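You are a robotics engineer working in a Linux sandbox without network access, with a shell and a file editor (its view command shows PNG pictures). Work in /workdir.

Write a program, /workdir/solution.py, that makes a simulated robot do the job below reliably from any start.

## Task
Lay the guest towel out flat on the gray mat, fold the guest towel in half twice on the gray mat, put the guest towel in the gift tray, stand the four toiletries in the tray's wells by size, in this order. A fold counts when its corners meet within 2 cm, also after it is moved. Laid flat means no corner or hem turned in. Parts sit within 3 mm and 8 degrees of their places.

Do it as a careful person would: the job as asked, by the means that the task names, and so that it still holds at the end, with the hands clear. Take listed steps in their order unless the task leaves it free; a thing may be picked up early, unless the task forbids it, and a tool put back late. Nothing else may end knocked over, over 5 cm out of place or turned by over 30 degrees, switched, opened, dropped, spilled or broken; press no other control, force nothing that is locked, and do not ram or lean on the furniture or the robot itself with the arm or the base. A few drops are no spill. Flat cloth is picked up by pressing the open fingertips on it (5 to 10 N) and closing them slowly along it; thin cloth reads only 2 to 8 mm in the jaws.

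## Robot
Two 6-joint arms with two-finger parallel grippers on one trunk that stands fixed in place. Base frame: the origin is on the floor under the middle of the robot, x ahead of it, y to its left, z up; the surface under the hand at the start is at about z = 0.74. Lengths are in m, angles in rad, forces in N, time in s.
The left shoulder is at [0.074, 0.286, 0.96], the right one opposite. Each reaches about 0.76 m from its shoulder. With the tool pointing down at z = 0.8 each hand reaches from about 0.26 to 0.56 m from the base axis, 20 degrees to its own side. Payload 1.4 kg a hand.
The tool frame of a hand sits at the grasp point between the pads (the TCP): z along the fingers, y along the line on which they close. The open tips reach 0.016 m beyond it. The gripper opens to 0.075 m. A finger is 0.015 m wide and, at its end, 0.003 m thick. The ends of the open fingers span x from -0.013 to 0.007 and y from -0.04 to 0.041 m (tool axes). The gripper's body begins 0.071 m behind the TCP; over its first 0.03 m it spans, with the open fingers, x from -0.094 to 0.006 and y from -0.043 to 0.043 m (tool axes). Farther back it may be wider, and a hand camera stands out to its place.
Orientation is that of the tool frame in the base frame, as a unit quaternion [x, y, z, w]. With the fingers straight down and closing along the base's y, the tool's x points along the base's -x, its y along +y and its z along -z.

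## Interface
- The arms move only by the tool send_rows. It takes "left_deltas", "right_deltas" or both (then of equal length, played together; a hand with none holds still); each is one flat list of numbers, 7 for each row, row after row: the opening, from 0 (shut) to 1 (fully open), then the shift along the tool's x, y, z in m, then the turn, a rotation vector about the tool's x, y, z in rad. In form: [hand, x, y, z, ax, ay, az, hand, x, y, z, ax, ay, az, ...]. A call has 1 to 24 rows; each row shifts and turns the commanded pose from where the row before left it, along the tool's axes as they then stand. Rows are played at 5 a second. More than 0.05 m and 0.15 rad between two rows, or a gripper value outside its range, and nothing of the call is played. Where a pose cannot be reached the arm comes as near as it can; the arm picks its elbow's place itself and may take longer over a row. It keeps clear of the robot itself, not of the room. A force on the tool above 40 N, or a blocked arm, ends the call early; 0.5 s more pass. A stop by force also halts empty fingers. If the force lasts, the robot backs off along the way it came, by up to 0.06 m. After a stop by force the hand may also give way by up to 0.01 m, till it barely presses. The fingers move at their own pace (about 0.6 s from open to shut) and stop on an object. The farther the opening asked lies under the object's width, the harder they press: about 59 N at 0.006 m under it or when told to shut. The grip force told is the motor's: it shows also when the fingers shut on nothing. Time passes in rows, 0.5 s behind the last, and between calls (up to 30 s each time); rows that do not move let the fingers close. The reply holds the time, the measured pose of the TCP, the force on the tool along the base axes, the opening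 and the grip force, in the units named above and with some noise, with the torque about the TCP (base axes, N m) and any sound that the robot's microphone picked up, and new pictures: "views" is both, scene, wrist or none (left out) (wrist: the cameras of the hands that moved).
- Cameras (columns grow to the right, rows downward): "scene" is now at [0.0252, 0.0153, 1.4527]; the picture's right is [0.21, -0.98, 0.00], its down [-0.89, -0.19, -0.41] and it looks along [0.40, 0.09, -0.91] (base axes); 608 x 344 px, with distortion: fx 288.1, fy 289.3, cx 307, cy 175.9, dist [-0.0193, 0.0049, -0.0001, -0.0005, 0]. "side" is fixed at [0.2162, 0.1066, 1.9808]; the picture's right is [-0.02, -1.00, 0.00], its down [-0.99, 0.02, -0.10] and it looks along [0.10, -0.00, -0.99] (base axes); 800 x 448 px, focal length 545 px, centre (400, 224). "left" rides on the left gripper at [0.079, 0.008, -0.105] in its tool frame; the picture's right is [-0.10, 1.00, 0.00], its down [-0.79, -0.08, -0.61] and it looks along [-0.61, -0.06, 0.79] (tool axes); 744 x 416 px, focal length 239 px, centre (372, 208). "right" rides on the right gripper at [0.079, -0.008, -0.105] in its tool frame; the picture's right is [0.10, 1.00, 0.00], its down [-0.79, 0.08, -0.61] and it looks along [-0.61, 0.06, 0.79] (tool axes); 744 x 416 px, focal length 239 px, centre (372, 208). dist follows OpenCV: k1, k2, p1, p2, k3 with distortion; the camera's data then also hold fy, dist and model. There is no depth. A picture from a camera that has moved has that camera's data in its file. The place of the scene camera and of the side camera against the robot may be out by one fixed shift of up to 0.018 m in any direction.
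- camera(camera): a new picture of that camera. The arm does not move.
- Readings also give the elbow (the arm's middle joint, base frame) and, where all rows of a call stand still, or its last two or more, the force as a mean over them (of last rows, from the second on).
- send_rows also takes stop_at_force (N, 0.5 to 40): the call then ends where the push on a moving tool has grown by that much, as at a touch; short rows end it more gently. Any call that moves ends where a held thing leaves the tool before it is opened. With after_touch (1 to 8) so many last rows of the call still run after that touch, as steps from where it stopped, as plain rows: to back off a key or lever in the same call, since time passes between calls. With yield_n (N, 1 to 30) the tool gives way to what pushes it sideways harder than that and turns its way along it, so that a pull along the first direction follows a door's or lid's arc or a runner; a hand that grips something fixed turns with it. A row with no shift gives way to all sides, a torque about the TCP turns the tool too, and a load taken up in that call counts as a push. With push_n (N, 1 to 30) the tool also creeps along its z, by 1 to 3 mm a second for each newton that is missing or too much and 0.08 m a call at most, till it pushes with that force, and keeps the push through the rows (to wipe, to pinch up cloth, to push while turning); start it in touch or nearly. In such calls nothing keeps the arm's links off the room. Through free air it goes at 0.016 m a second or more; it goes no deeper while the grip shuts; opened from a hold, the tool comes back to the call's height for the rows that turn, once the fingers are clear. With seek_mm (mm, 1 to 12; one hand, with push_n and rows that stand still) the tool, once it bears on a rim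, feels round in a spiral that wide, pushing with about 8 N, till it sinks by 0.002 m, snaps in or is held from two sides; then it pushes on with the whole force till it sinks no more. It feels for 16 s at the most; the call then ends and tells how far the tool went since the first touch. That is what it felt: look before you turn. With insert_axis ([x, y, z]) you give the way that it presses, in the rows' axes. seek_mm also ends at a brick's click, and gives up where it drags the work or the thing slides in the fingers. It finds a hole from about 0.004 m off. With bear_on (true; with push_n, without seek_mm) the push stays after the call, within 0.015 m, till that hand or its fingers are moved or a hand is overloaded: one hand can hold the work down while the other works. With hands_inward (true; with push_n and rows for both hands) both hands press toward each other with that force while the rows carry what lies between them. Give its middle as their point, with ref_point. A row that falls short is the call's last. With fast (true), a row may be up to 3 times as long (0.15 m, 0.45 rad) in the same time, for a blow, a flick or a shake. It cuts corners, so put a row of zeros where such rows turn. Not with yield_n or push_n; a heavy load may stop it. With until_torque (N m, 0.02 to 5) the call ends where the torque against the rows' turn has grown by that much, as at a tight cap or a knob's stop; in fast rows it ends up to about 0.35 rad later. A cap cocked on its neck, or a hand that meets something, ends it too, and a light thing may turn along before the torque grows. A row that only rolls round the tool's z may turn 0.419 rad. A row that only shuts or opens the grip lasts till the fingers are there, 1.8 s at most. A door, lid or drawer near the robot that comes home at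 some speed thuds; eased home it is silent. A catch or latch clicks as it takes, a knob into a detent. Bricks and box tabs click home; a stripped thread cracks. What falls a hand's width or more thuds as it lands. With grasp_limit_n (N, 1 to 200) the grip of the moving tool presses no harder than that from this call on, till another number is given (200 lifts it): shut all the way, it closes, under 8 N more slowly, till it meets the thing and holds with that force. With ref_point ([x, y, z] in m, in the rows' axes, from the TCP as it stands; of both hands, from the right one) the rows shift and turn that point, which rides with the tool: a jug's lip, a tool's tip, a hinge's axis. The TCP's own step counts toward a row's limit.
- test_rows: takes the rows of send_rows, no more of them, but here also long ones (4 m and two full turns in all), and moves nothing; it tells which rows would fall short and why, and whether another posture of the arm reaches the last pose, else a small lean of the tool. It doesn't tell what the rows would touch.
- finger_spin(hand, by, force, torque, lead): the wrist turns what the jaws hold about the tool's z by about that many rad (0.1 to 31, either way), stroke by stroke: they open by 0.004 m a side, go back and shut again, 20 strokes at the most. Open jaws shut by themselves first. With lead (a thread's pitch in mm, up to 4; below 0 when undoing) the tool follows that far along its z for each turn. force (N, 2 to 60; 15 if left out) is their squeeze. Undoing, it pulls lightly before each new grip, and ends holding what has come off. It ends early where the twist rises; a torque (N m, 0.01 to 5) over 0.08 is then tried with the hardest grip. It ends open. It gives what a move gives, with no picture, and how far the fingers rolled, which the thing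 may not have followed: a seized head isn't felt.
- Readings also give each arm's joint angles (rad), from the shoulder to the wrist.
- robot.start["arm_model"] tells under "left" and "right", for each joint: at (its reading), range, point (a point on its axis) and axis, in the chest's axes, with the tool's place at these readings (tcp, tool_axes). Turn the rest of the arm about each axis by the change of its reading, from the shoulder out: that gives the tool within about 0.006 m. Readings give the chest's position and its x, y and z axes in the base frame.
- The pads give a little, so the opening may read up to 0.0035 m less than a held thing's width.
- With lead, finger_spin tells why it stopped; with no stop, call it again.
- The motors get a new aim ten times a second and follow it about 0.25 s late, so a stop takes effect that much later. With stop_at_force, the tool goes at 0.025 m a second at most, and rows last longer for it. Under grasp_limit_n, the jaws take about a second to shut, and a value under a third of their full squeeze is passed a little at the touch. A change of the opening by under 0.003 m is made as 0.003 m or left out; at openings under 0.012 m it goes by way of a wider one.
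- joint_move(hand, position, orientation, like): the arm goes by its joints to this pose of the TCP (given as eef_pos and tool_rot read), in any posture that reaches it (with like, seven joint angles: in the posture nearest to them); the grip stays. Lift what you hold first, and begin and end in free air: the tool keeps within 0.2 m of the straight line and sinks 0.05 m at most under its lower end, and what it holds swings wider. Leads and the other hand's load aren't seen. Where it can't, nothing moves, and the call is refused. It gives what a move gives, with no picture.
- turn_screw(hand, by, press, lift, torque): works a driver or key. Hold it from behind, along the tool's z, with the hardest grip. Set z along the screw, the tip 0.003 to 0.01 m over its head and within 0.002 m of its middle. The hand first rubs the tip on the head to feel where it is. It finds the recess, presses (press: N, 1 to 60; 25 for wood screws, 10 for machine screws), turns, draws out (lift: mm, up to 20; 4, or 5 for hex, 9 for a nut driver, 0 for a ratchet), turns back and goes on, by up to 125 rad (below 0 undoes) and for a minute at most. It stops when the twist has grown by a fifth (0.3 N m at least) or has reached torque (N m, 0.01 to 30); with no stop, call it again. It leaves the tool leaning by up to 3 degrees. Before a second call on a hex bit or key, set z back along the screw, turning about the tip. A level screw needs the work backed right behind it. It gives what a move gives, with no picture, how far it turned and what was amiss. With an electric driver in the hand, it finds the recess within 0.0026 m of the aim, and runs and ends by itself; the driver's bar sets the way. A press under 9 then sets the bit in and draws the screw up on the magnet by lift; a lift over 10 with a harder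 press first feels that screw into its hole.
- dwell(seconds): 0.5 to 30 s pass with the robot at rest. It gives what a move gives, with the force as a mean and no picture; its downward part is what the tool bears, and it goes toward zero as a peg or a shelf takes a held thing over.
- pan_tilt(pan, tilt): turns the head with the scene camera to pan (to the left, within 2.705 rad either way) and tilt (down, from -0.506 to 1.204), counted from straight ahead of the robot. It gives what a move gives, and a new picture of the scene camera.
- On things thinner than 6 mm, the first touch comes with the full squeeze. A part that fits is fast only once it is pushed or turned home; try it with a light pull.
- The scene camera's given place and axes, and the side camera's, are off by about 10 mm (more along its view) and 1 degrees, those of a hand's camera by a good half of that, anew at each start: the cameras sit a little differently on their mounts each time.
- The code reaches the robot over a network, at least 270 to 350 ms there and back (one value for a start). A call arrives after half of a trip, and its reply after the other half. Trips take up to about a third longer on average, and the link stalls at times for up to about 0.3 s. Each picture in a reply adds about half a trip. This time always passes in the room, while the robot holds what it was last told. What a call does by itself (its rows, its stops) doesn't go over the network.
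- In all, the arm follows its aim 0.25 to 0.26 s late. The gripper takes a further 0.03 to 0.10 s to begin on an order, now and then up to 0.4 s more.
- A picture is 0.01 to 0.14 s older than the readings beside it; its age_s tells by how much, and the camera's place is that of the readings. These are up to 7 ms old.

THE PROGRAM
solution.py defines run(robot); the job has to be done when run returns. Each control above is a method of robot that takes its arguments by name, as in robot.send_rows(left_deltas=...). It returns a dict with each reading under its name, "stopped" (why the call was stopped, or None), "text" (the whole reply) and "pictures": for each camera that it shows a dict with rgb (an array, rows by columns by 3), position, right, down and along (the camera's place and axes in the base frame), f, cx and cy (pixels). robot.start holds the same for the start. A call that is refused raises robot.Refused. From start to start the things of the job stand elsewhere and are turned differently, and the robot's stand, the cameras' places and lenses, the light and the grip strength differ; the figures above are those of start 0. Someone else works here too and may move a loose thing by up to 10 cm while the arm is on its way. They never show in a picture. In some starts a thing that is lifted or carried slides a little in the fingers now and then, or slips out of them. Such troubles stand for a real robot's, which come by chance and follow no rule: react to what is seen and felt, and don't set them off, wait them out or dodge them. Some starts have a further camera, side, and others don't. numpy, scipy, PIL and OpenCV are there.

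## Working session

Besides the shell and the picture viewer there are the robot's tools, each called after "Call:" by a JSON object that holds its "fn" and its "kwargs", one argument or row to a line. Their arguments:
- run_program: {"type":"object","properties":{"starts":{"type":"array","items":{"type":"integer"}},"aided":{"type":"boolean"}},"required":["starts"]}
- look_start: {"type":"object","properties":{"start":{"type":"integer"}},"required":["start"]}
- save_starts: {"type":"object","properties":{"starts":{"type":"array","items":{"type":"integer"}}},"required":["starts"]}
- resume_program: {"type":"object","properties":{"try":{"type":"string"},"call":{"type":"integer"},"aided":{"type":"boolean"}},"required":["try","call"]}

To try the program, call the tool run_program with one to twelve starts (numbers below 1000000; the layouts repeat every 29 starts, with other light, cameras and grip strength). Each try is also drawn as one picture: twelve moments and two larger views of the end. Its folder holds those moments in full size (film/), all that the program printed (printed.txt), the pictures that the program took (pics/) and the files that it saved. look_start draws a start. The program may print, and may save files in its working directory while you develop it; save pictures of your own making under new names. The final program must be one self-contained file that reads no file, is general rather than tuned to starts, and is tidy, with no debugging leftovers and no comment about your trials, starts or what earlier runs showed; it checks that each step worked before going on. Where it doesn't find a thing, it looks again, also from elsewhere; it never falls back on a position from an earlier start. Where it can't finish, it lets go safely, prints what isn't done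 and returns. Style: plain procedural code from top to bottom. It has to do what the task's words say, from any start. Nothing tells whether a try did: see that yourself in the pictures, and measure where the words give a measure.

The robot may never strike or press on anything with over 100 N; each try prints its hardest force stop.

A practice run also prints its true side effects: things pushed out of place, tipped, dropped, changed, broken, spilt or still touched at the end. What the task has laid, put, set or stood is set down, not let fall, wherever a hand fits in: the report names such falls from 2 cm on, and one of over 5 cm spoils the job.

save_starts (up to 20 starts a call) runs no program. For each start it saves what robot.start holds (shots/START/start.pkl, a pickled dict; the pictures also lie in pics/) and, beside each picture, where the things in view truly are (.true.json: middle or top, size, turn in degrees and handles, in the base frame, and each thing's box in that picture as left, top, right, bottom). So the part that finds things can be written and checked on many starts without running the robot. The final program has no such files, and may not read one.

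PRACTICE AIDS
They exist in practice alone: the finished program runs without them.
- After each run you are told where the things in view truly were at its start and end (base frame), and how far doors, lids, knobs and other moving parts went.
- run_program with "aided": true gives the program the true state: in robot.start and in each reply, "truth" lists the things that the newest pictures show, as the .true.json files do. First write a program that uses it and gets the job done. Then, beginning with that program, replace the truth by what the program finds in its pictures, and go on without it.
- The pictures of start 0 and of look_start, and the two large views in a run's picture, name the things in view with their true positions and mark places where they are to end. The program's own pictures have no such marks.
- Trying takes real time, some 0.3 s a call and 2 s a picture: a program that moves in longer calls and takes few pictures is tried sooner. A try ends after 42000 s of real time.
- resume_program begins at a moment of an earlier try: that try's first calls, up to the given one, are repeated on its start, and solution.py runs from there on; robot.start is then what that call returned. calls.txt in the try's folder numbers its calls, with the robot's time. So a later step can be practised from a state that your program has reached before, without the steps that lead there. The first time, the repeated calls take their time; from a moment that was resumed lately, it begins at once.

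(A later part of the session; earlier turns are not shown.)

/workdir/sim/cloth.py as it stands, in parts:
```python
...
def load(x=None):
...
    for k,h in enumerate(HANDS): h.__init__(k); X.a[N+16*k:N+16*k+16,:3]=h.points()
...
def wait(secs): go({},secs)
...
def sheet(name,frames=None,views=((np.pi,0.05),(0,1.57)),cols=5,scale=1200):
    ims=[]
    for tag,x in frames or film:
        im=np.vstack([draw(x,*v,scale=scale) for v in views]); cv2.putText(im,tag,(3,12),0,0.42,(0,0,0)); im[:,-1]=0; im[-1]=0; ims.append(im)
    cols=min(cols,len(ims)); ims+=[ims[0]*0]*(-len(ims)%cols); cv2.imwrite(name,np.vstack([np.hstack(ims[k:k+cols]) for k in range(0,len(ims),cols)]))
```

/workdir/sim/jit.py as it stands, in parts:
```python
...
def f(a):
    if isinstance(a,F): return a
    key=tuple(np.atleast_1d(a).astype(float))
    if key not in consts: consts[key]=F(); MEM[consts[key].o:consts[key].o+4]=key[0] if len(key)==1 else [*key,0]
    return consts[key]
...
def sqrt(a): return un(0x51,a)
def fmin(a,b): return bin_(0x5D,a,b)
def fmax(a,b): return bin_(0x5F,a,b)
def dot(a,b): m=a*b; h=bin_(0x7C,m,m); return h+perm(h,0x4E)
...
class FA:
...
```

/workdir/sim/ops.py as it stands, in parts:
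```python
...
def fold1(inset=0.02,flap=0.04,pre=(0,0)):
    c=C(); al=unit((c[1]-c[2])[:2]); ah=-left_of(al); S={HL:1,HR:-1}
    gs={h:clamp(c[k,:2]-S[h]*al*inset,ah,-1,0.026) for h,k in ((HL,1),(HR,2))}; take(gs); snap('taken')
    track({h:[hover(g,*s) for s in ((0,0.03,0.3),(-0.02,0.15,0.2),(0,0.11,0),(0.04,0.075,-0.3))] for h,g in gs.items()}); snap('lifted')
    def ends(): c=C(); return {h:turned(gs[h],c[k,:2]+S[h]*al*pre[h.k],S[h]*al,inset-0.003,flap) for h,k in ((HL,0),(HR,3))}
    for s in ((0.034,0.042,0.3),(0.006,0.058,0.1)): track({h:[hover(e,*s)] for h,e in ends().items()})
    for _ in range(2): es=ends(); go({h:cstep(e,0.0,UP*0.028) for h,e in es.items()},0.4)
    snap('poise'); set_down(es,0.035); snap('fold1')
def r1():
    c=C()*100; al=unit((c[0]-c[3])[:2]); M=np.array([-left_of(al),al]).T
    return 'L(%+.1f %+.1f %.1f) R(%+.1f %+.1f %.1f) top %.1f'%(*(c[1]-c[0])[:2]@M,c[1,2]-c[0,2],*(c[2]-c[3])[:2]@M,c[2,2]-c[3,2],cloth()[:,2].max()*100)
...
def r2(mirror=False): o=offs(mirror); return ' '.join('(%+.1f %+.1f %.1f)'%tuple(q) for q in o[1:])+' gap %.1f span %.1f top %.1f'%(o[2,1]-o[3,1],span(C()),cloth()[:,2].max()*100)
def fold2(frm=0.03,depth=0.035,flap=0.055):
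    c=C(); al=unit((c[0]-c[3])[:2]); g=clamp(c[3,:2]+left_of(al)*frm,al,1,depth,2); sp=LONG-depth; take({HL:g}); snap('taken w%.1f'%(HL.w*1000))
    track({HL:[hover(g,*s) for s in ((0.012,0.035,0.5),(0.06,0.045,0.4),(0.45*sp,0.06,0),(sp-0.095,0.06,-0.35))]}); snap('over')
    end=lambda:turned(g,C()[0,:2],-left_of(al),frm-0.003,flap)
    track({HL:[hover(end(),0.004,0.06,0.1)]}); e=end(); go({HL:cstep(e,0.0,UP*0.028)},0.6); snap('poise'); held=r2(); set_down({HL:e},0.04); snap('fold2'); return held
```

```bash
cd /workdir/sim; cat cloth.py ops.py t0.py t1.py
```

```text
# own cloth model: rigid triangle mesh, quadratic bending, thick frictional contact, kinematic fingers. mat top z=0
import numpy as np,cv2
from scipy.spatial.transform import Rotation
from jit import *
import jit
NU,NV=eval(__import__('os').environ.get('GRID','17,12')); LONG,SHORT=0.376,0.258; N=NU*NV; NB=9; NP=N+8*NB; DT=0.0005; SUB=8; DET=5; TICK=DT*SUB*DET
def grid(flip):
    i=np.arange(N).reshape(NU,NV); i=i[::-1] if flip else i; a,b,c,d=i[:-1,:-1].ravel(),i[1:,:-1].ravel(),i[1:,1:].ravel(),i[:-1,1:].ravel()
    return np.vstack([np.c_[a,b,c],np.c_[a,c,d]])
BT=np.array([[0,1,3],[0,3,2],[4,6,7],[4,7,5],[0,4,5],[0,5,1],[2,3,7],[2,7,6],[0,2,6],[0,6,4],[1,5,7],[1,7,3]])
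BE=np.array([[0,1],[1,3],[3,2],[2,0],[4,5],[5,7],[7,6],[6,4],[0,4],[1,5],[2,6],[3,7]])
NT0,NE0=2*(NU-1)*(NV-1),3*(NU-1)*(NV-1)+NU+NV-2; NT,NE=NT0+12*NB,NE0+12*NB; NH=NE0-2*(NU+NV-2); MAXC=40000
X,XP,VEL,IM,ACC,GA=(FA(NP) for _ in range(6)); BODY,OWN=IA(NP),IA(NP); T=IA(NT,3); E=IA(NE,2); EL=FA(NE0); H=IA(NH,4); HW=FA(NH,4)
TB,EB=FA(NT,2),FA(NE,2); PT,EE=IA(MAXC,2),IA(MAXC,2); npt,nee,nc,stamp=I(),I(),I(),I(); CI=IA(MAXC//4,6); CF=FA(MAXC//4,14)
RES=FA(NP*NT+NE*NE); STAMP=IA(NP*NT+NE*NE); BP=FA(NB+1,3); FORCE=FA(NB+1)
p_damp,p_ea,p_mu,p_r,p_reach,p_ed,p_c,p_y,p_k2=(F() for _ in range(9)); EA=FA(NE0); nvp,ntp,nep=I(),I(),I()
def gap2(lo,hi,lo2,hi2): g=fmax(fmax(lo-hi2,lo2-hi),0.0); return dot(g,g)
def add(k,ids,ws,d,n,dist,b):
    with If(dist<BP[b,0]+0.002,nc<MAXC//4-1):
        W=None
        for j in range(4):
            CI[nc,j]=ids[j]; CF[nc,j]=ws[j]; q=IM[ids[j]]*ws[j]; CF[nc,4+j]=q; W=q*ws[j] if W is None else W+q*ws[j]
        CI[nc,4]=k; CI[nc,5]=b; CF[nc,8]=n; CF[nc,9]=d; CF[nc,10]=W; CF[nc,11]=1.0/(W+BP[b,2]); CF[nc,12]=BP[b,0]; CF[nc,13]=BP[b,1]
        with If(STAMP[k].eq(stamp)): CF[nc,9]=d-RES[k]
        nc.set(nc+1)
def sep(c,ids,xs): return xs[0]*CF[c,0]+xs[1]*CF[c,1]+(xs[2]*CF[c,2]+xs[3]*CF[c,3])
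with Func('tick'):
    with For(ntp) as t: a,b,c=(X[T[t,j]] for j in range(3)); TB[t,0]=fmin(fmin(a,b),c); TB[t,1]=fmax(fmax(a,b),c)
    with For(nep) as t: a,b=X[E[t,0]],X[E[t,1]]; EB[t,0]=fmin(a,b); EB[t,1]=fmax(a,b)
    npt.set(0); nee.set(0)
    with For(nvp) as v:
        x=X[v]; m=I().set(ntp)
        with If(v>N-1): m.set(NT0)
        with For(m) as t:
            with If(gap2(x,x,TB[t,0],TB[t,1])<p_reach):
                with If(T[t,0].ne(v),T[t,1].ne(v),T[t,2].ne(v),npt<MAXC): PT[npt,0]=v; PT[npt,1]=t; npt.set(npt+1)
    with For(NE0) as a:
        lo,hi,a0,a1=EB[a,0],EB[a,1],E[a,0],E[a,1]
        with For(nep,a+1) as b:
            with If(gap2(lo,hi,EB[b,0],EB[b,1])<p_reach):
                b0,b1=E[b,0],E[b,1]
                with If(a0.ne(b0),a0.ne(b1),a1.ne(b0),a1.ne(b1),nee<MAXC): EE[nee,0]=a; EE[nee,1]=b; nee.set(nee+1)
    with For(DET):
        stamp.set(stamp+1)
        with For(nc) as c:
            ids=[CI[c,j] for j in range(4)]; k=CI[c,4]; RES[k]=sep(c,ids,[X[i] for i in ids])-CF[c,9]; STAMP[k]=stamp
        nc.set(0)
        with For(npt) as k:
            v,t=PT[k,0],PT[k,1]; ids=[v]+[T[t,j] for j in range(3)]; a=X[ids[1]]; u,w,q=X[ids[2]]-a,X[ids[3]]-a,X[v]-a
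            n=cross(u,w); inv=1.0/dot(n,n); s=dot(cross(q,w),n)*inv; r=dot(cross(u,q),n)*inv
            with If(s>0.0,r>0.0,s+r<1.0):
                d=q-u*s-w*r; dist=sqrt(dot(d,d))+1e-12; add(v*NT+t,ids,[f(1.0),s+r-1.0,-s,-r],d,d/dist,dist,BODY[v]+BODY[ids[1]])
        with For(nee) as k:
            a,b=EE[k,0],EE[k,1]; ids=[E[a,0],E[a,1],E[b,0],E[b,1]]; p,q=X[ids[0]],X[ids[2]]; u,w,r=X[ids[1]]-p,X[ids[3]]-q,p-q
            A,B,C,D,G=dot(u,u),dot(u,w),dot(u,r),dot(w,w),dot(w,r); cl=lambda z:fmin(fmax(z,0.0),1.0)
            s=cl((B*G-C*D)/(A*D-B*B+1e-16)); t=cl((B*s+G)/D); s=cl((B*t-C)/A); d=r+u*s-w*t; dd=dot(d,d)
            with If(dd<0.0001):
                ok=I().set(1)
                for z,e,i0,i1 in ((s,a,ids[0],ids[1]),(t,b,ids[2],ids[3])):
                    with If(z<1e-9,OWN[i0].ne(e),i0<N): ok.set(0)
                    with If(z>1-1e-9,OWN[i1].ne(e),i1<N): ok.set(0)
                with If(ok.eq(1)): dist=sqrt(dd)+1e-12; add(a*NE+b+NP*NT,ids,[1.0-s,s,t-1.0,-t],d,d/dist,dist,BODY[ids[2]])
        with For(N) as v: ACC[v]=f([0,0,-9.81*DT])
        with For(NH) as h:
            ids=[H[h,j] for j in range(4)]; a,b,c,d=[X[i]+VEL[i]*(SUB*DT) for i in ids]; e=b-a; n1,n2=cross(e,c-a),cross(d-a,e); i1,i2=1.0/dot(n1,n1),1.0/dot(n2,n2); el=sqrt(dot(e,e))
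            m1,m2=n1*sqrt(i1),n2*sqrt(i2); q=m1-m2; s=sqrt(dot(q,q))*0.5
            with If(dot(cross(m1,m2),e)<0.0): s.set(-s)
            ph=s*(2.0+s*s*p_c); pl=fmin(fmax(HW[h,1],ph-p_y),ph+p_y); HW[h,1]=pl; tq=(ph+(ph-pl)*p_k2)*HW[h,0]
            g1,g2=n1*(i1*el*tq),n2*(i2*el*tq); t1,t2=dot(c-a,e)/(el*el),dot(d-a,e)/(el*el); gb=g1*t1+g2*t2
            ACC[ids[2]]=ACC[ids[2]]+g1; ACC[ids[3]]=ACC[ids[3]]+g2; ACC[ids[1]]=ACC[ids[1]]-gb; ACC[ids[0]]=ACC[ids[0]]+gb-g1-g2
        with For(SUB):
            with For(N) as v: x=X[v]; XP[v]=x; X[v]=x+(VEL[v]+ACC[v])*p_damp
            with For(nvp,N) as v: X[v]=X[v]+VEL[v]
            with For(NE0) as e:
                a,b=E[e,0],E[e,1]; xa,xb=X[a],X[b]; d=xb-xa; l=sqrt(dot(d,d)); d=d*(((l-EL[e])+dot(d-(XP[b]-XP[a]),d)*p_ed)*EA[e]/l); X[a]=xa+d; X[b]=xb-d
            with For(nc) as c:
                ids=[CI[c,j] for j in range(4)]; xs=[X[i] for i in ids]; d=sep(c,ids,xs); n=CF[c,8]; pen=CF[c,12]-dot(d,n); anchor=CF[c,9]; CF[c,9]=d
                with If(pen>0.0):
                    lam=pen*CF[c,11]; W=CF[c,10]; t=d-anchor; t=t-n*dot(t,n); tl=sqrt(dot(t,t))+1e-15; lt=fmin(tl*CF[c,11],lam*CF[c,13]); t=t/tl
                    corr=n*lam-t*lt; CF[c,9]=d-t*(lt/CF[c,11])
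                    for j in range(4): X[ids[j]]=xs[j]+corr*CF[c,4+j]
                    b=CI[c,5]
                    with If(b>0):
                        with If(ids[0]<N): FORCE[b]=FORCE[b]-corr
                        with If(ids[0]>N-1): FORCE[b]=FORCE[b]+corr
            with For(N) as v:
                x=X[v]; pen=p_r-x.lane(2); anchor=GA[v]; GA[v]=x
                with If(pen>0.0):
                    t=(x-anchor)*f([1,1,0]); tl=sqrt(dot(t,t))+1e-15; x.set(x+f([0,0,1])*pen-t*(fmin(tl,pen*p_mu)/tl)); X[v]=x; GA[v]=x
                VEL[v]=(x-XP[v])*(1/DT)
K=build()
MASS=0.03/N; P={}
def rest(): u,v=np.meshgrid(np.linspace(-LONG/2,LONG/2,NU),np.linspace(0,SHORT,NV),indexing='ij'); return np.c_[v.ravel(),u.ravel(),np.full(N,0.002)]
def setup(flip=0,ell=0.015,h=0.0055,mu=0.6,mat=0.5,pad=1.5,damp=4.0,stretch=300.0,soft=150.0,shear=20.0,c=1.0,y=0.1,k2=2.0):
    p_c.put(c); p_y.put(y); p_k2.put(k2)
    P.update(locals()); tri=grid(flip); R=rest(); ed={}
    for t in tri:
        for j in range(3): ed.setdefault(tuple(sorted((t[j],t[(j+1)%3]))),[]).append(t[(j+2)%3])
    es=list(ed); es=[es[k] for k in np.random.RandomState(0).permutation(len(es))]
    T.a[:]=np.vstack([tri]+[BT+N+8*b for b in range(NB)]); E.a[:]=np.vstack([es]+[BE+N+8*b for b in range(NB)])
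    EL.a[:]=np.linalg.norm(R[E.a[:NE0,0]]-R[E.a[:NE0,1]],axis=1)[:,None]
    for k,(a,b) in enumerate(es): OWN.a[a]=OWN.a[b]=k
    D=0.03/(LONG*SHORT)*9.81*ell**3; k=0
    def cot(o,a,b): u,v=R[a]-R[o],R[b]-R[o]; return u@v/np.linalg.norm(np.cross(u,v))
    for (a,b),o in ed.items():
        if len(o)==2:
            c,d=o; c1,c2,c3,c4=cot(a,b,c),cot(a,b,d),cot(b,a,c),cot(b,a,d); area=LONG*SHORT/NT0*2
            H.a[k]=a,b,c,d; HW.a[k,0]=D*np.sum((R[a]-R[b])**2)/area*DT/MASS; k+=1
    IM.a[:]=0; IM.a[:N]=1; BODY.a[:]=np.r_[np.zeros(N,int),np.repeat(np.arange(1,NB+1),8)]
    al=lambda k:MASS/DT**2/k
    BP.a[0]=np.array([h,mu,al(soft)])[:,None]; BP.a[1:5]=np.array([0.0025,pad,al(500)])[:,None]; BP.a[5:]=np.array([0.002,mat,al(500)])[:,None]
    p_damp.put(DT*(1-damp*DT)); EA.a[:]=1/(2+al(np.where(EL.a>1.2*LONG/(NU-1),shear,stretch))); p_mu.put(mat); p_r.put(0.002); p_reach.put((h+0.005)**2); p_ed.put(4.0); bodies(4)
def bodies(n): nvp.put(N+8*n); ntp.put(NT0+12*n); nep.put(NE0+12*n)
def axes(a): return Rotation.from_euler('ZXY',np.asarray(a,float)*[1,1,-1]+[0,0,np.pi]).as_matrix()
FIN=np.array([[x,y,z] for z,xs,t in ((0,(-0.007,0.007),0.003),(-0.076,(-0.05,0.013),0.02)) for x in xs for y in (0,t)])
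class Hand:
    def __init__(s,k): s.k=k; s.q=np.array([0.1,0.6-1.2*k,0.4,0,0,0,0.075]); s.w=0.075; s.off=0.0; s.F=np.zeros(3); s.sq=0.0; s.R=axes(s.q[3:6]); s.last=s.q[3:6].copy()
    def points(s):
        if (s.last!=s.q[3:6]).any(): s.last=s.q[3:6].copy(); s.R=axes(s.last)
        a=FIN+[0,s.w/2,0]; return s.q[:3]+[0,0,s.off]+np.vstack([a,a*[1,-1,1]])@s.R.T
    def tip(s): return s.q[:3]+[0,0,s.off]
HL,HR=Hand(0),Hand(1); HANDS=[HL,HR]; film=[]; clock=[0]
def cloth(): return X.a[:N,:3]
def load(x=None):
    X.a[:]=0; VEL.a[:]=0; HW.a[:,1]=0; X.a[:N,:3]=rest() if x is None else x; GA.a[:]=X.a; nc.put(0); film.clear(); clock[0]=0
    for k,h in enumerate(HANDS): h.__init__(k); X.a[N+16*k:N+16*k+16,:3]=h.points()
def put(h,tip,ang,jaw):
    h.q=np.r_[tip,ang,jaw].astype(float); h.w=jaw; h.off=0.0; X.a[N+16*h.k:N+16*h.k+16,:3]=h.points()
def tick():
    for h in HANDS:
        o=N+16*h.k; low=-X.a[o:o+16,2].min(); h.F=h.F+[0,0,3000*max(low,0)]
        h.off+=np.clip((h.F[2]-400*h.off)/4000,-0.001,0.001)
        h.w=max(h.w+np.clip(max(h.q[6]-h.w,(h.sq-4.0)/4000 if h.sq>0.3 else -1),-0.0025 if h.w>0.02 else -0.0008,0.0025),0.0005)
        VEL.a[o:o+16,:3]=(h.points()-X.a[o:o+16,:3])/(SUB*DET)
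    FORCE.a[:]=0; K['tick'](); clock[0]+=TICK
    for h in HANDS:
        a,b=FORCE.a[1+2*h.k:3+2*h.k,:3]*(MASS/DT**2/(SUB*DET)); h.F=a+b; h.sq=min(a@h.R[:,1],-b@h.R[:,1])
def go(goals,secs=None,speed=0.12):
    g={h:(h.q.copy(),np.r_[t,a,h.q[6] if j is None else j]) for h,(t,a,j) in goals.items()}
    secs=secs or max([0.1]+[max(np.linalg.norm(b[:3]-a[:3])/speed,np.abs(b[3:6]-a[3:6]).max()/0.9) for a,b in g.values()]); n=max(int(secs/TICK),1)
    for k in range(1,n+1):
        for h,(a,b) in g.items(): h.q=a+(b-a)*k/n
        tick()
def wait(secs): go({},secs)
def press(hs,force=1.5):
    for _ in range(150):
        todo=[h for h in hs if h.F[2]<force*0.9]
        if not todo: break
        for h in todo: h.q[2]-=0.0005 if h.F[2]<0.2 else 0.0002
        tick()
def snap(tag=''): film.append((tag,X.a[:nvp.get(),:3].copy()))
def corners(): return cloth()[[0,NV-1,N-1,N-NV]].copy()
def draw(x,az,el,size=320,scale=1200,c=None):
    r=np.array([np.sin(az),-np.cos(az),0]); fw=np.array([np.cos(az)*np.cos(el),np.sin(az)*np.cos(el),-np.sin(el)]); dn=np.cross(fw,r)
    c=(x[:N].max(0)+x[:N].min(0))/2 if c is None else c; q=(x-c)@np.array([r,dn,fw]).T; hh=int(size*(0.45+0.45*np.sin(el))); uv=q[:,:2]*scale+[size/2,hh/2]; im=np.full((hh,size,3),200,np.uint8)
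    tr=T.a[:NT0+12*((len(x)-N)//8)]; n=np.cross(x[tr[:,1]]-x[tr[:,0]],x[tr[:,2]]-x[tr[:,0]]); n/=np.linalg.norm(n,axis=1)[:,None]+1e-12; sh=0.55+0.45*np.abs(n@[0.3,0.3,0.9]); front=n@fw>0
    ZB=np.full((hh,size),9.0); yy,xx=np.mgrid[:hh,:size]
    for k,t in enumerate(tr):
        p=uv[t]; x0,y0=np.maximum(p.min(0).astype(int),0); x1,y1=np.minimum(p.max(0).astype(int)+2,[size,hh])
        M=np.c_[p,np.ones(3)]
        if x1<=x0 or y1<=y0 or abs(np.linalg.det(M))<1e-3: continue
        B=np.stack([xx[y0:y1,x0:x1],yy[y0:y1,x0:x1],np.ones((y1-y0,x1-x0))],-1)@np.linalg.inv(M); z=B@q[t,2]; m=(B.min(-1)>=0)&(z<ZB[y0:y1,x0:x1]); ZB[y0:y1,x0:x1][m]=z[m]
        im[y0:y1,x0:x1][m]=np.array((70,70,70) if k>=NT0 else (220,130,160) if front[k] else (150,190,120))*sh[k]
    i=np.arange(N).reshape(NU,NV)
    for line,col in ((i[:,0],(0,0,255)),(i[:,-1],(255,0,0)),(i[0],(0,0,0)),(i[-1],(0,0,0))):
        for a,b in zip(line[:-1],line[1:]):
            for s in np.linspace(0,1,40):
                u,v=(uv[a]+(uv[b]-uv[a])*s).astype(int)
                if 0<=u<size and 0<=v<hh and q[a,2]+(q[b,2]-q[a,2])*s<ZB[v,u]+0.003: im[v,u]=col
    return im
def sheet(name,frames=None,views=((np.pi,0.05),(0,1.57)),cols=5,scale=1200):
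    ims=[]
    for tag,x in frames or film:
        im=np.vstack([draw(x,*v,scale=scale) for v in views]); cv2.putText(im,tag,(3,12),0,0.42,(0,0,0)); im[:,-1]=0; im[-1]=0; ims.append(im)
    cols=min(cols,len(ims)); ims+=[ims[0]*0]*(-len(ims)%cols); cv2.imwrite(name,np.vstack([np.hstack(ims[k:k+cols]) for k in range(0,len(ims),cols)]))
from cloth import *
np.set_printoptions(precision=1,suppress=True,linewidth=200)
UP=np.array([0,0,1.]); LAYER=0.0045; rng=np.random.RandomState(0); NOISE=[0.0]
def unit(v): return np.asarray(v,float)/np.linalg.norm(v)
def ray(a): return np.array([np.cos(a),np.sin(a)])
def left_of(v): return np.array([-v[1],v[0]])
def heading(v): return np.arctan2(v[1],v[0])
def at(p,z): return np.array([p[0],p[1],z])
def nz(s,n=None): return rng.normal(0,s*NOISE[0],n)
def clamp(edge,inward,side,depth,layers=1,floor=0.0,kind='clamp',tilt=0.0,yaw=None,**k):
    rise=LAYER*layers; y=heading(inward)-side*np.pi/2
    if yaw is not None: y=yaw+(y-yaw+np.pi)%(2*np.pi)-np.pi
    return dict(dict(spot=edge+inward*depth+nz(0.002,2),inward=inward,side=side,depth=depth,layers=layers,rise=rise,floor=floor,yaw=y+nz(0.04),tilt=tilt+nz(0.03),dc=nz(0.025),kind=kind,jaw=min(depth+0.01+0.6*rise,0.075),least=0.0),**k)
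def pose(g,jaw):
    cant=np.arcsin(g['rise']/max(jaw,0.008+1.1*g['rise'],g['least']))
    cant=(-0.12 if g['kind']=='landing' else cant)+g['dc']
    place=g['spot']-g['side']*left_of(ray(g['yaw']))*jaw*np.cos(cant)/2
    return at(place,g['floor']+g['rise']-jaw*np.sin(cant)/2+0.005*abs(np.sin(g['tilt']))),np.array([g['yaw'],g['side']*cant,g['tilt']])
def cstep(g,jaw,shift=0.0): t,a=pose(g,max(jaw,0.004+g['rise'])); return t+shift,a,jaw
def hover(g,back,height,cant,aside=0.0): return at(g['spot']+g['inward']*back+left_of(g['inward'])*aside,g['floor']+height),np.array([g['yaw'],g['side']*cant,g['tilt']]),None
def take(gs,force=1.5):
    for h,g in gs.items(): put(h,*cstep(g,g['jaw'],UP*0.06))
    go({h:cstep(g,g['jaw'],UP*0.006) for h,g in gs.items()},0.3); press(list(gs),force); sunk={h:h.q[:3]-pose(g,g['jaw'])[0]+UP*nz(0.0007) for h,g in gs.items()}
    for t in np.linspace(0,1,9)[1:]: go({h:cstep(g,g['jaw']+(0.0085+g['rise']-g['jaw'])*t,sunk[h]) for h,g in gs.items()},0.12)
    go({h:cstep(g,0.0,sunk[h]+UP*0.001) for h,g in gs.items()},0.3); wait(0.3)
def track(ts,speed=0.12):
    for stops in zip(*ts.values()): go(dict(zip(ts,stops)),speed=speed)
def away(hs):
    for h in hs: put(h,[0.1,0.6-1.2*h.k,0.4],[0,0,0],0.075)
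    wait(0.6)
def set_down(gs,brush=0.0):
    go({h:cstep(g,0.0,-UP*0.002) for h,g in gs.items()},0.5); snap('pinned')
    for t in np.linspace(0,1,8): go({h:cstep(g,0.008+g['rise']+(g['jaw']-0.008-g['rise'])*t,-UP*0.002) for h,g in gs.items()},0.13)
    wait(0.2); snap('opened')
    for z,b in ((0.013,0),(0.013,1),(0.03,1),(0.07,1)): go({h:(pose(g,g['jaw'])[0]+UP*z-at(g['inward']*brush*b,0),h.q[3:6],None) for h,g in gs.items()},speed=0.08)
    away(gs)
ORDER=[N-1,N-NV,0,NV-1]
def C(): return cloth()[ORDER].copy()
def span(c): return np.linalg.norm((c[:,None]-c)[...,:2],axis=-1).max()*100
def turned(g,corner,outward,inset,flap,kind='landing'):
    e=clamp(corner-outward*inset,-g['inward'],-g['side'],flap,g['layers'],g['rise'],kind,g['tilt'],g['yaw']); e['jaw']=g['jaw']+0.015; return e
def fold1(inset=0.02,flap=0.04,pre=(0,0)):
    c=C(); al=unit((c[1]-c[2])[:2]); ah=-left_of(al); S={HL:1,HR:-1}
    gs={h:clamp(c[k,:2]-S[h]*al*inset,ah,-1,0.026) for h,k in ((HL,1),(HR,2))}; take(gs); snap('taken')
    track({h:[hover(g,*s) for s in ((0,0.03,0.3),(-0.02,0.15,0.2),(0,0.11,0),(0.04,0.075,-0.3))] for h,g in gs.items()}); snap('lifted')
    def ends(): c=C(); return {h:turned(gs[h],c[k,:2]+S[h]*al*pre[h.k],S[h]*al,inset-0.003,flap) for h,k in ((HL,0),(HR,3))}
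    for s in ((0.034,0.042,0.3),(0.006,0.058,0.1)): track({h:[hover(e,*s)] for h,e in ends().items()})
    for _ in range(2): es=ends(); go({h:cstep(e,0.0,UP*0.028) for h,e in es.items()},0.4)
    snap('poise'); set_down(es,0.035); snap('fold1')
def r1():
    c=C()*100; al=unit((c[0]-c[3])[:2]); M=np.array([-left_of(al),al]).T
    return 'L(%+.1f %+.1f %.1f) R(%+.1f %+.1f %.1f) top %.1f'%(*(c[1]-c[0])[:2]@M,c[1,2]-c[0,2],*(c[2]-c[3])[:2]@M,c[2,2]-c[3,2],cloth()[:,2].max()*100)
def offs(mirror=False):
    c=C()[::-1 if mirror else 1]*100; x=cloth(); k=ORDER[3 if mirror else 0]; al=unit((x[k]-x[NU//2*NV+NV-1+(-2 if mirror else 2)*NV])[:2]); M=np.array([left_of(al)*(1 if mirror else -1),al]).T
    return np.c_[(c-c[0])[:,:2]@M,c[:,2]]
def r2(mirror=False): o=offs(mirror); return ' '.join('(%+.1f %+.1f %.1f)'%tuple(q) for q in o[1:])+' gap %.1f span %.1f top %.1f'%(o[2,1]-o[3,1],span(C()),cloth()[:,2].max()*100)
def fold2(frm=0.03,depth=0.035,flap=0.055):
    c=C(); al=unit((c[0]-c[3])[:2]); g=clamp(c[3,:2]+left_of(al)*frm,al,1,depth,2); sp=LONG-depth; take({HL:g}); snap('taken w%.1f'%(HL.w*1000))
    track({HL:[hover(g,*s) for s in ((0.012,0.035,0.5),(0.06,0.045,0.4),(0.45*sp,0.06,0),(sp-0.095,0.06,-0.35))]}); snap('over')
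    end=lambda:turned(g,C()[0,:2],-left_of(al),frm-0.003,flap)
    track({HL:[hover(end(),0.004,0.06,0.1)]}); e=end(); go({HL:cstep(e,0.0,UP*0.028)},0.6); snap('poise'); held=r2(); set_down({HL:e},0.04); snap('fold2'); return held
from ops import *
x=rest(); up=x[:,0]<SHORT/2; x[up,0]=SHORT-x[up,0]; x[up,2]=0.002+0.0235*np.exp(-((x[up,0]-0.1407)/0.05)**2)*0.7+0.007
for ell in (0.008,0.011,0.014,0.018):
    setup(ell=ell); load(x); wait(2); print(ell,np.abs(VEL.a[:N]).max(),(cloth()[8*NV:9*NV][:,2]*100).round(1))
for sh in (2,5,10,20,50):
  out=[]
  for k in (0,NV-1):
    setup(ell=0.011,shear=sh); x=rest(); x-=x[k]; d=unit(x[N-1-k]); x=np.c_[x@np.cross(d,UP),0.003*np.sin(x[:,0]*40),0.6-x@d]; load(x)
    for _ in range(150): tick(); cloth()[:]+=[0,0,0.6]-cloth()[k] if 0 else 0
    break
  for k in (0,NV-1):
    setup(ell=0.011,shear=sh); load(); c=cloth()[k].copy(); inw=np.array([1.,0]) if k==0 else np.array([-1.,0]); g=clamp(c[:2]+[0,0.015],inw,1,0.026); take({HL:g}); go({HL:(at([0.13,0],0.5),HL.q[3:6]*[1,0,0],None)},speed=0.25); wait(2); out.append(np.linalg.norm(cloth()[k]-cloth()[N-1-k])*100)
  print(sh,np.array(out),HL.w)
from ops import *
import time,sys
for ell in (0.008,0.011,0.014):
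 for sh in (0.5,2,8):
  for flip in (0,1):
    setup(ell=ell,flip=flip,shear=sh); load(); t=time.time(); wait(0.1); fold1(); a=r1(); held=fold2(); print(ell,sh,flip,a,'|',r2(),'held',held[-7:],[f[0][6:] for f in film if 'w' in f[0]])
    if ell==0.011 and flip==0 and sh==2: sheet('../tmp/m.png',film[5:],cols=7,scale=800,views=((np.pi,0.05),(np.pi/2,0.05),(0,1.57)))
```

```bash
cd /workdir/sim; cat jit.py
```

```text
# tiny tracing compiler to x86-64 AVX2: F = 4 doubles (vector, or broadcast scalar), I = int64
import numpy as np,ctypes,mmap,struct
from contextlib import contextmanager
_raw=np.zeros(6_000_000+8); _o=(-_raw.ctypes.data%64)//8; MEM=_raw[_o:_o+6_000_000]; IMEM=MEM.view(np.int64)
top=[0]; code=bytearray(); regs={}; lru=list(range(16)); funcs={}; consts={}
def alloc(n):
    o=top[0]; top[0]+=(n+3)//4*4; assert top[0]<=len(MEM); return o
def d32(v): return struct.pack('<i',v)
def vex(op,r,v,rm,mm=1,W=0,imm=None,L=1):
    isreg=rm[0]=='r'; B=rm[1]>>3 if isreg else 0
    code.extend([0xC4,((~(r>>3)&1)<<7)|0x40|((~B&1)<<5)|mm,(W<<7)|((~v&15)<<3)|(L<<2)|1,op])
    if isreg: code.append(0xC0|((r&7)<<3)|(rm[1]&7))
    elif rm[0]=='m': code.append(0x87|((r&7)<<3)); code.extend(d32(rm[1]*8))
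    else: code.extend([0x84|((r&7)<<3),0x07]); code.extend(d32(rm[1]*8))
    if imm is not None: code.append(imm)
def touch(r): lru.remove(r); lru.append(r); return r
def fresh():
    r=touch(lru[0])
    for k in [k for k,v in regs.items() if v==r]: del regs[k]
    return r
def f(a):
    if isinstance(a,F): return a
    key=tuple(np.atleast_1d(a).astype(float))
    if key not in consts: consts[key]=F(); MEM[consts[key].o:consts[key].o+4]=key[0] if len(key)==1 else [*key,0]
    return consts[key]
def inreg(a):
    if a.o not in regs: r=fresh(); vex(0x10,r,0,('m',a.o)); regs[a.o]=r
    return touch(regs[a.o])
def opnd(a): return ('r',touch(regs[a.o])) if a.o in regs else ('m',a.o)
def out(r): z=F(); vex(0x11,r,0,('m',z.o)); regs[z.o]=r; return z
def bin_(op,a,b,**k):
    a,b=f(a),f(b); ra=inreg(a); rb=opnd(b); r=fresh(); vex(op,r,ra,rb,**k); return out(r)
def un(op,a,**k): rb=opnd(a); r=fresh(); vex(op,r,0,rb,**k); return out(r)
class F:
    __array_priority__=99
    def __init__(s): s.o=alloc(4)
    __add__=lambda a,b:bin_(0x58,a,b); __radd__=__add__; __mul__=lambda a,b:bin_(0x59,a,b); __rmul__=__mul__
    __sub__=lambda a,b:bin_(0x5C,a,b); __rsub__=lambda a,b:bin_(0x5C,b,a); __truediv__=lambda a,b:bin_(0x5E,a,b); __rtruediv__=lambda a,b:bin_(0x5E,b,a)
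    __neg__=lambda a:0.0-a; __lt__=lambda a,b:('f',f(b),a); __gt__=lambda a,b:('f',a,f(b))
    def set(s,b): r=inreg(f(b)); vex(0x11,r,0,('m',s.o)); regs[s.o]=r; return s
    def lane(s,k): return perm(s,k*0x55)
    def put(s,v): MEM[s.o:s.o+4]=v
def perm(a,i): return un(0x01,a,mm=3,W=1,imm=i)
def sqrt(a): return un(0x51,a)
def fmin(a,b): return bin_(0x5D,a,b)
def fmax(a,b): return bin_(0x5F,a,b)
def dot(a,b): m=a*b; h=bin_(0x7C,m,m); return h+perm(h,0x4E)
def cross(a,b): return perm(a*perm(b,0xC9)-perm(a,0xC9)*b,0xC9)
def iop(op,o): code.extend([0x48,*op,0x87]); code.extend(d32(o*8))
def rax(a):
    if isinstance(a,I): iop([0x8B],a.o)
    else: code.extend(b'\x48\xC7\xC0'+d32(a))
def i_(a):
    if isinstance(a,I): return a
    z=I(); IMEM[z.o]=a; return z
def iout(): z=I(); iop([0x89],z.o); return z
class I:
    def __init__(s): s.o=alloc(1)
    def __add__(a,b): b=i_(b); rax(a); iop([0x03],b.o); return iout()
    def __mul__(a,b): b=i_(b); rax(a); iop([0x0F,0xAF],b.o); return iout()
    __lt__=lambda a,b:('i',a,i_(b),0x8D); __gt__=lambda a,b:('i',a,i_(b),0x8E)
    def eq(a,b): return ('i',a,i_(b),0x85)
    def ne(a,b): return ('i',a,i_(b),0x84)
    def set(s,b): rax(b); iop([0x89],s.o); return s
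    def put(s,v): IMEM[s.o]=v
    def get(s): return int(IMEM[s.o])
def index(k,w): rax(k); code.extend(b'\x48\x69\xC0'+d32(w))
class FA:
    def __init__(s,n,w=1): s.w=w; s.o=alloc(4*n*w); s.a=MEM[s.o:s.o+4*n*w].reshape((n,w,4) if w>1 else (n,4))
    def __getitem__(s,k):
        k,j=k if isinstance(k,tuple) else (k,0); index(k,32*s.w); r=fresh(); vex(0x10,r,0,('x',s.o+4*j)); return out(r)
    def __setitem__(s,k,v):
        k,j=k if isinstance(k,tuple) else (k,0); r=inreg(f(v)); index(k,32*s.w); vex(0x11,r,0,('x',s.o+4*j))
class IA:
    def __init__(s,n,w=1): s.w=w; s.o=alloc(n*w); s.a=IMEM[s.o:s.o+n*w].reshape((n,w) if w>1 else (n,))
    def __getitem__(s,k):
        k,j=k if isinstance(k,tuple) else (k,0); index(k,8*s.w); code.extend(b'\x48\x8B\x84\x07'+d32((s.o+j)*8)); return iout()
    def __setitem__(s,k,v):
        k,j=k if isinstance(k,tuple) else (k,0); rax(v); code.extend(b'\x48\x89\xC1'); index(k,8*s.w); code.extend(b'\x48\x89\x8C\x07'+d32((s.o+j)*8))
def jump_unless(c):
    if c[0]=='f': ra=inreg(c[1]); vex(0x2E,ra,0,opnd(c[2]),L=0); cc=0x86
    else: rax(c[1]); iop([0x3B],c[2].o); cc=c[3]
    code.extend([0x0F,cc,0,0,0,0]); return len(code)
def land(p): code[p-4:p]=d32(len(code)-p); regs.clear()
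@contextmanager
def If(*cs):
    ps=[jump_unless(c) for c in cs]; yield
    for p in ps: land(p)
@contextmanager
def For(n,start=0):
    n=i_(n); k=I().set(start); regs.clear(); head=len(code); p=jump_unless(k<n); yield k
    code.extend(b'\x48\xFF\x87'+d32(k.o*8)); code.append(0xE9); code.extend(d32(head-len(code)-4)); land(p)
@contextmanager
def Func(name): funcs[name]=len(code); regs.clear(); yield; code.extend(b'\xC5\xF8\x77\xC3')
def build():
    m=mmap.mmap(-1,len(code),prot=7); m.write(code); base=ctypes.addressof(ctypes.c_char.from_buffer(m)); build.keep=m; p=MEM.ctypes.data
    return {n:(lambda g:lambda:g(p))(ctypes.CFUNCTYPE(None,ctypes.c_void_p)(base+o)) for n,o in funcs.items()}
```

```bash
cd /workdir/sim; python - <<'E'
s=open('cloth.py').read()
s=s.replace("CF=FA(MAXC//4,14)","CF=FA(MAXC//4,16)").replace("BP=FA(NB+1,3)","BP=FA(NB+1,4)")
s=s.replace("CF[nc,13]=BP[b,1]","CF[nc,13]=BP[b,1]; CF[nc,14]=BP[b,3]; CF[nc,15]=0.5/(W+0.05)")
s=s.replace("lam=pen*CF[c,11]; W=CF[c,10]; t=d-anchor; t=t-n*dot(t,n); tl=sqrt(dot(t,t))+1e-15; lt=fmin(tl*CF[c,11],lam*CF[c,13]); t=t/tl","lam=pen*CF[c,11]+fmax(pen-CF[c,14],0.0)*CF[c,15]; W=CF[c,10]; t=d-anchor; t=t-n*dot(t,n); tl=sqrt(dot(t,t))+1e-15; kt=fmax(CF[c,11],lam/pen); lt=fmin(tl*kt,lam*CF[c,13]); t=t/tl")
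s=s.replace("CF[c,9]=d-t*(lt/CF[c,11])","CF[c,9]=d-t*(lt/kt)")
s=s.replace("np.array([h,mu,al(soft)])","np.array([h,mu,al(soft),h-0.004])").replace("np.array([0.0025,pad,al(500)])","np.array([0.0025,pad,al(500),0.0005])").replace("np.array([0.002,mat,al(500)])","np.array([0.002,mat,al(500),0.0005])")
s=s.replace("(h.sq-4.0)/4000 if h.sq>0.3 else -1),-0.0025 if h.w>0.02 else -0.0008,0.0025),0.0005)","(h.sq-2.5)/8000 if h.sq>0.3 else -1),-0.0025 if h.w>0.02 else -0.0006,0.0025),0.003)")
open('cloth.py','w').write(s)
E
cat > t1.py <<'E'
from ops import *
import time,sys
for ell in (0.008,0.012):
 for sh in (2,10):
  for flip in (0,1):
    setup(ell=ell,flip=flip,shear=sh); load(); t=time.time(); wait(0.1); fold1(); a=r1(); held=fold2(); print(ell,sh,flip,a,'|',r2(),'held',held[-24:],[f[0][6:] for f in film if 'w' in f[0]],round(time.time()-t,1))
    if ell==0.012 and flip==0 and sh==10: sheet('../tmp/m.png',film,cols=6,scale=800,views=((np.pi,0.05),(np.pi/2,0.05),(0,1.57)))
E
python t1.py
```

```text
0.008 2 0 L(-3.7 -2.1 1.1) R(-1.6 +0.2 0.5) top 2.4 | (-5.4 -0.2 1.3) (-1.8 -1.1 1.3) (+1.4 -3.7 0.2) gap 2.7 span 7.7 top 4.4 held gap 1.0 span 7.7 top 6.1 ['w15.4'] 2.7
0.008 2 1 L(-1.6 -0.1 0.5) R(-3.6 +2.2 1.1) top 2.5 | (-3.0 +0.9 0.7) (-4.1 -3.0 1.3) (+7.4 -19.4 0.2) gap 16.4 span 22.8 top 4.2 held p 14.8 span 22.7 top 5.9 ['w18.3'] 2.6
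0.008 10 0 L(-25.8 +0.0 0.0) R(-25.8 -0.0 0.0) top 0.2 | (-25.8 +0.2 0.2) (-25.6 -2.4 0.7) (-2.1 -4.5 1.3) gap 2.1 span 25.8 top 2.5 held ap 2.5 span 26.0 top 5.4 ['w13.2'] 2.2
0.008 10 1 L(-25.8 +0.0 0.0) R(-25.8 +0.0 0.0) top 0.2 | (-25.8 -0.1 0.2) (-21.7 -8.1 0.7) (-0.0 -6.3 2.0) gap -1.8 span 26.5 top 4.2 held p -3.2 span 26.3 top 5.5 ['w13.5'] 2.0
0.012 2 0 L(-1.7 +0.0 0.5) R(-2.4 +0.0 0.5) top 2.2 | (-2.5 +1.8 0.2) (-2.4 -1.8 1.4) (+0.7 -4.6 0.4) gap 2.8 span 7.1 top 3.8 held ap -0.9 span 7.0 top 6.1 ['w15.4'] 2.7
0.012 2 1 L(-2.4 -0.0 0.5) R(-1.6 -0.0 0.5) top 2.3 | (-3.3 +2.5 0.2) (-1.1 -2.6 2.0) (+0.5 -5.8 6.0) gap 3.2 span 9.2 top 6.0 held gap 0.9 span 8.7 top 5.9 ['w15.4'] 2.7
0.012 10 0 L(-25.8 +0.0 0.0) R(-25.8 -0.0 0.0) top 0.2 | (-25.8 +0.3 0.2) (-25.5 -2.1 0.7) (+0.3 -2.2 0.7) gap 0.1 span 26.2 top 2.4 held ap 2.9 span 26.1 top 5.5 ['w13.2'] 2.1
0.012 10 1 L(-25.8 +0.0 0.0) R(-25.8 +0.0 0.0) top 0.2 | (-25.8 -0.1 0.2) (-24.3 -6.6 0.7) (-0.2 -2.1 2.0) gap -4.4 span 25.8 top 3.1 held p -5.6 span 26.2 top 5.5 ['w13.5'] 1.9
```

View /workdir/tmp/m.png

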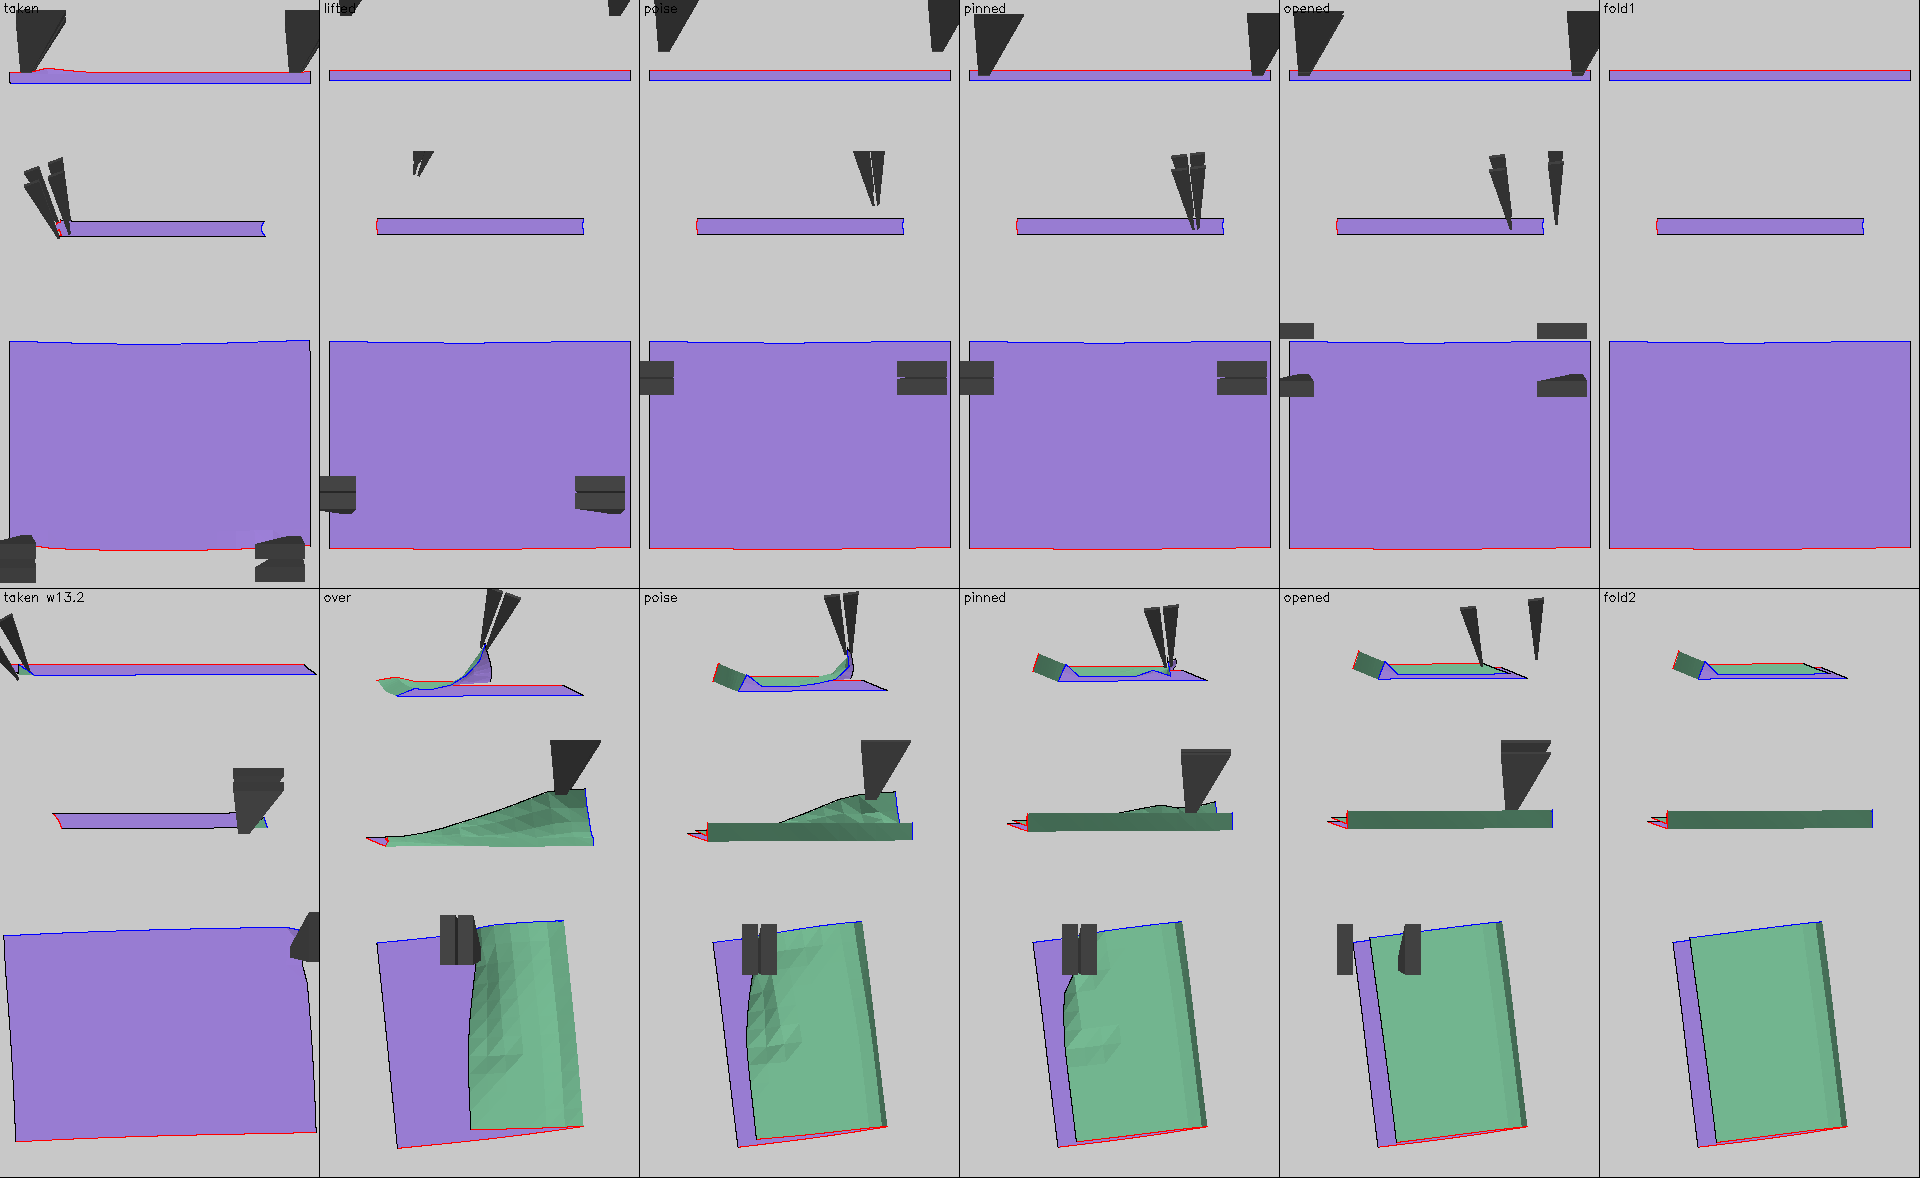

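```bash
cd /workdir; cat tools/pk.py; python tools/pk.py 027 2>&1 | cut -c1-200 | head -90
```

```text
# pictures taken just before given tags: pk.py RUN tag1,tag2 [max]
import sys,re
def pics(run,tags):
    out=[]; last=[]
    for l in open(f'/workdir/runs/{run}/log.txt'):
        if l.startswith('  #'):
            f=re.findall(r"'(\d+_\w+\.png)'",l); n=int(l.split()[0][1:])
            if f: last=f
        m=re.match(r'\[(\d+)\] ([\w ]+?) TOWEL',l)
        if m and m.group(2) in tags: out.append((m.group(2),n,[f'/workdir/runs/{run}/pics/'+x for x in last]))
    return out
```

```bash
cd /workdir; for d in runs/02[67]_*; do echo -n "$d $(( ${d##*start} % 29 )) "; grep -E 'FLAT' $d/log.txt | head -1 | tr '\n' ' '; grep -E 'fold1 TOWEL|fold2 TOWEL' $d/log.txt | cut -c1-12 | tr '\n' ' '; grep -E '^  #' $d/log.txt | tail -1 | cut -c1-32; done
```

```text
runs/026_start1047 3 [120] FLAT [170] fold1    #117 t=279.0 real=1575 send_ro
runs/026_start1074 1   #112 t=None real=2190 camera {
runs/026_start1108 6 [155] FLAT [210] fold1    #134 t=321.8 real=1980 send_ro
runs/026_start1141 10   #159 t=None real=1770 camera {
runs/026_start1175 15 [237] FLAT [291] fold1  [350] fold2    #188 t=466.8 real=3145 send_ro
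runs/026_start1201 12 [261] FLAT [312] fold1    #133 t=329.2 real=2049 send_ro
runs/026_start1226 8 [253] FLAT [307] fold1    #127 t=324.5 real=1995 send_ro
runs/026_start1265 18 [209] FLAT [261] fold1  [355] fold2    #182 t=450.7 real=3133 send_ro
runs/026_start1297 21   #145 t=None real=2190 camera {
runs/026_start1329 24 [299] FLAT [353] fold1  [401] fold2    #193 t=492.5 real=3614 send_ro
runs/026_start1359 25 [175] FLAT [235] fold1  [280] fold2    #182 t=450.5 real=3204 send_ro
runs/026_start1391 28 [157] FLAT [211] fold1  [356] fold2    #163 t=395.5 real=2588 send_ro
runs/027_start1392 0 [274] FLAT [326] fold1  [383] fold2    #170 t=452.1 real=1260 send_ro
runs/027_start1433 12 [185] FLAT [238] fold1  [292] fold2    #141 t=356.5 real=1058 send_ro
runs/027_start1456 6   #123 t=None real=1053 camera {
runs/027_start1482 3 [157] FLAT [209] fold1  [259] fold2    #151 t=394.5 real=1139 send_ro
runs/027_start1529 21 [172] FLAT [224] fold1  [272] fold2    #209 t=559.9 real=1551 send_ro
runs/027_start1559 22 [122] FLAT [171] fold1  [215] fold2    #130 t=337.0 real=978 send_row
runs/027_start1581 15 [203] FLAT [256] fold1  [313] fold2    #119 t=317.5 real=960 send_row
runs/027_start1596 1 [184] FLAT [236] fold1  [290] fold2    #164 t=430.7 real=1171 send_ro
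runs/027_start1633 9 [263] FLAT [316] fold1  [372] fold2    #211 t=548.5 real=1562 send_ro
runs/027_start1663 10 [174] FLAT [223] fold1  [275] fold2    #215 t=572.3 real=1567 send_ro
runs/027_start1695 13 [172] FLAT [222] fold1  [274] fold2    #134 t=344.1 real=994 send_row
runs/027_start1728 17 [276] FLAT [325] fold1  [379] fold2    #179 t=467.5 real=1334 send_ro
```

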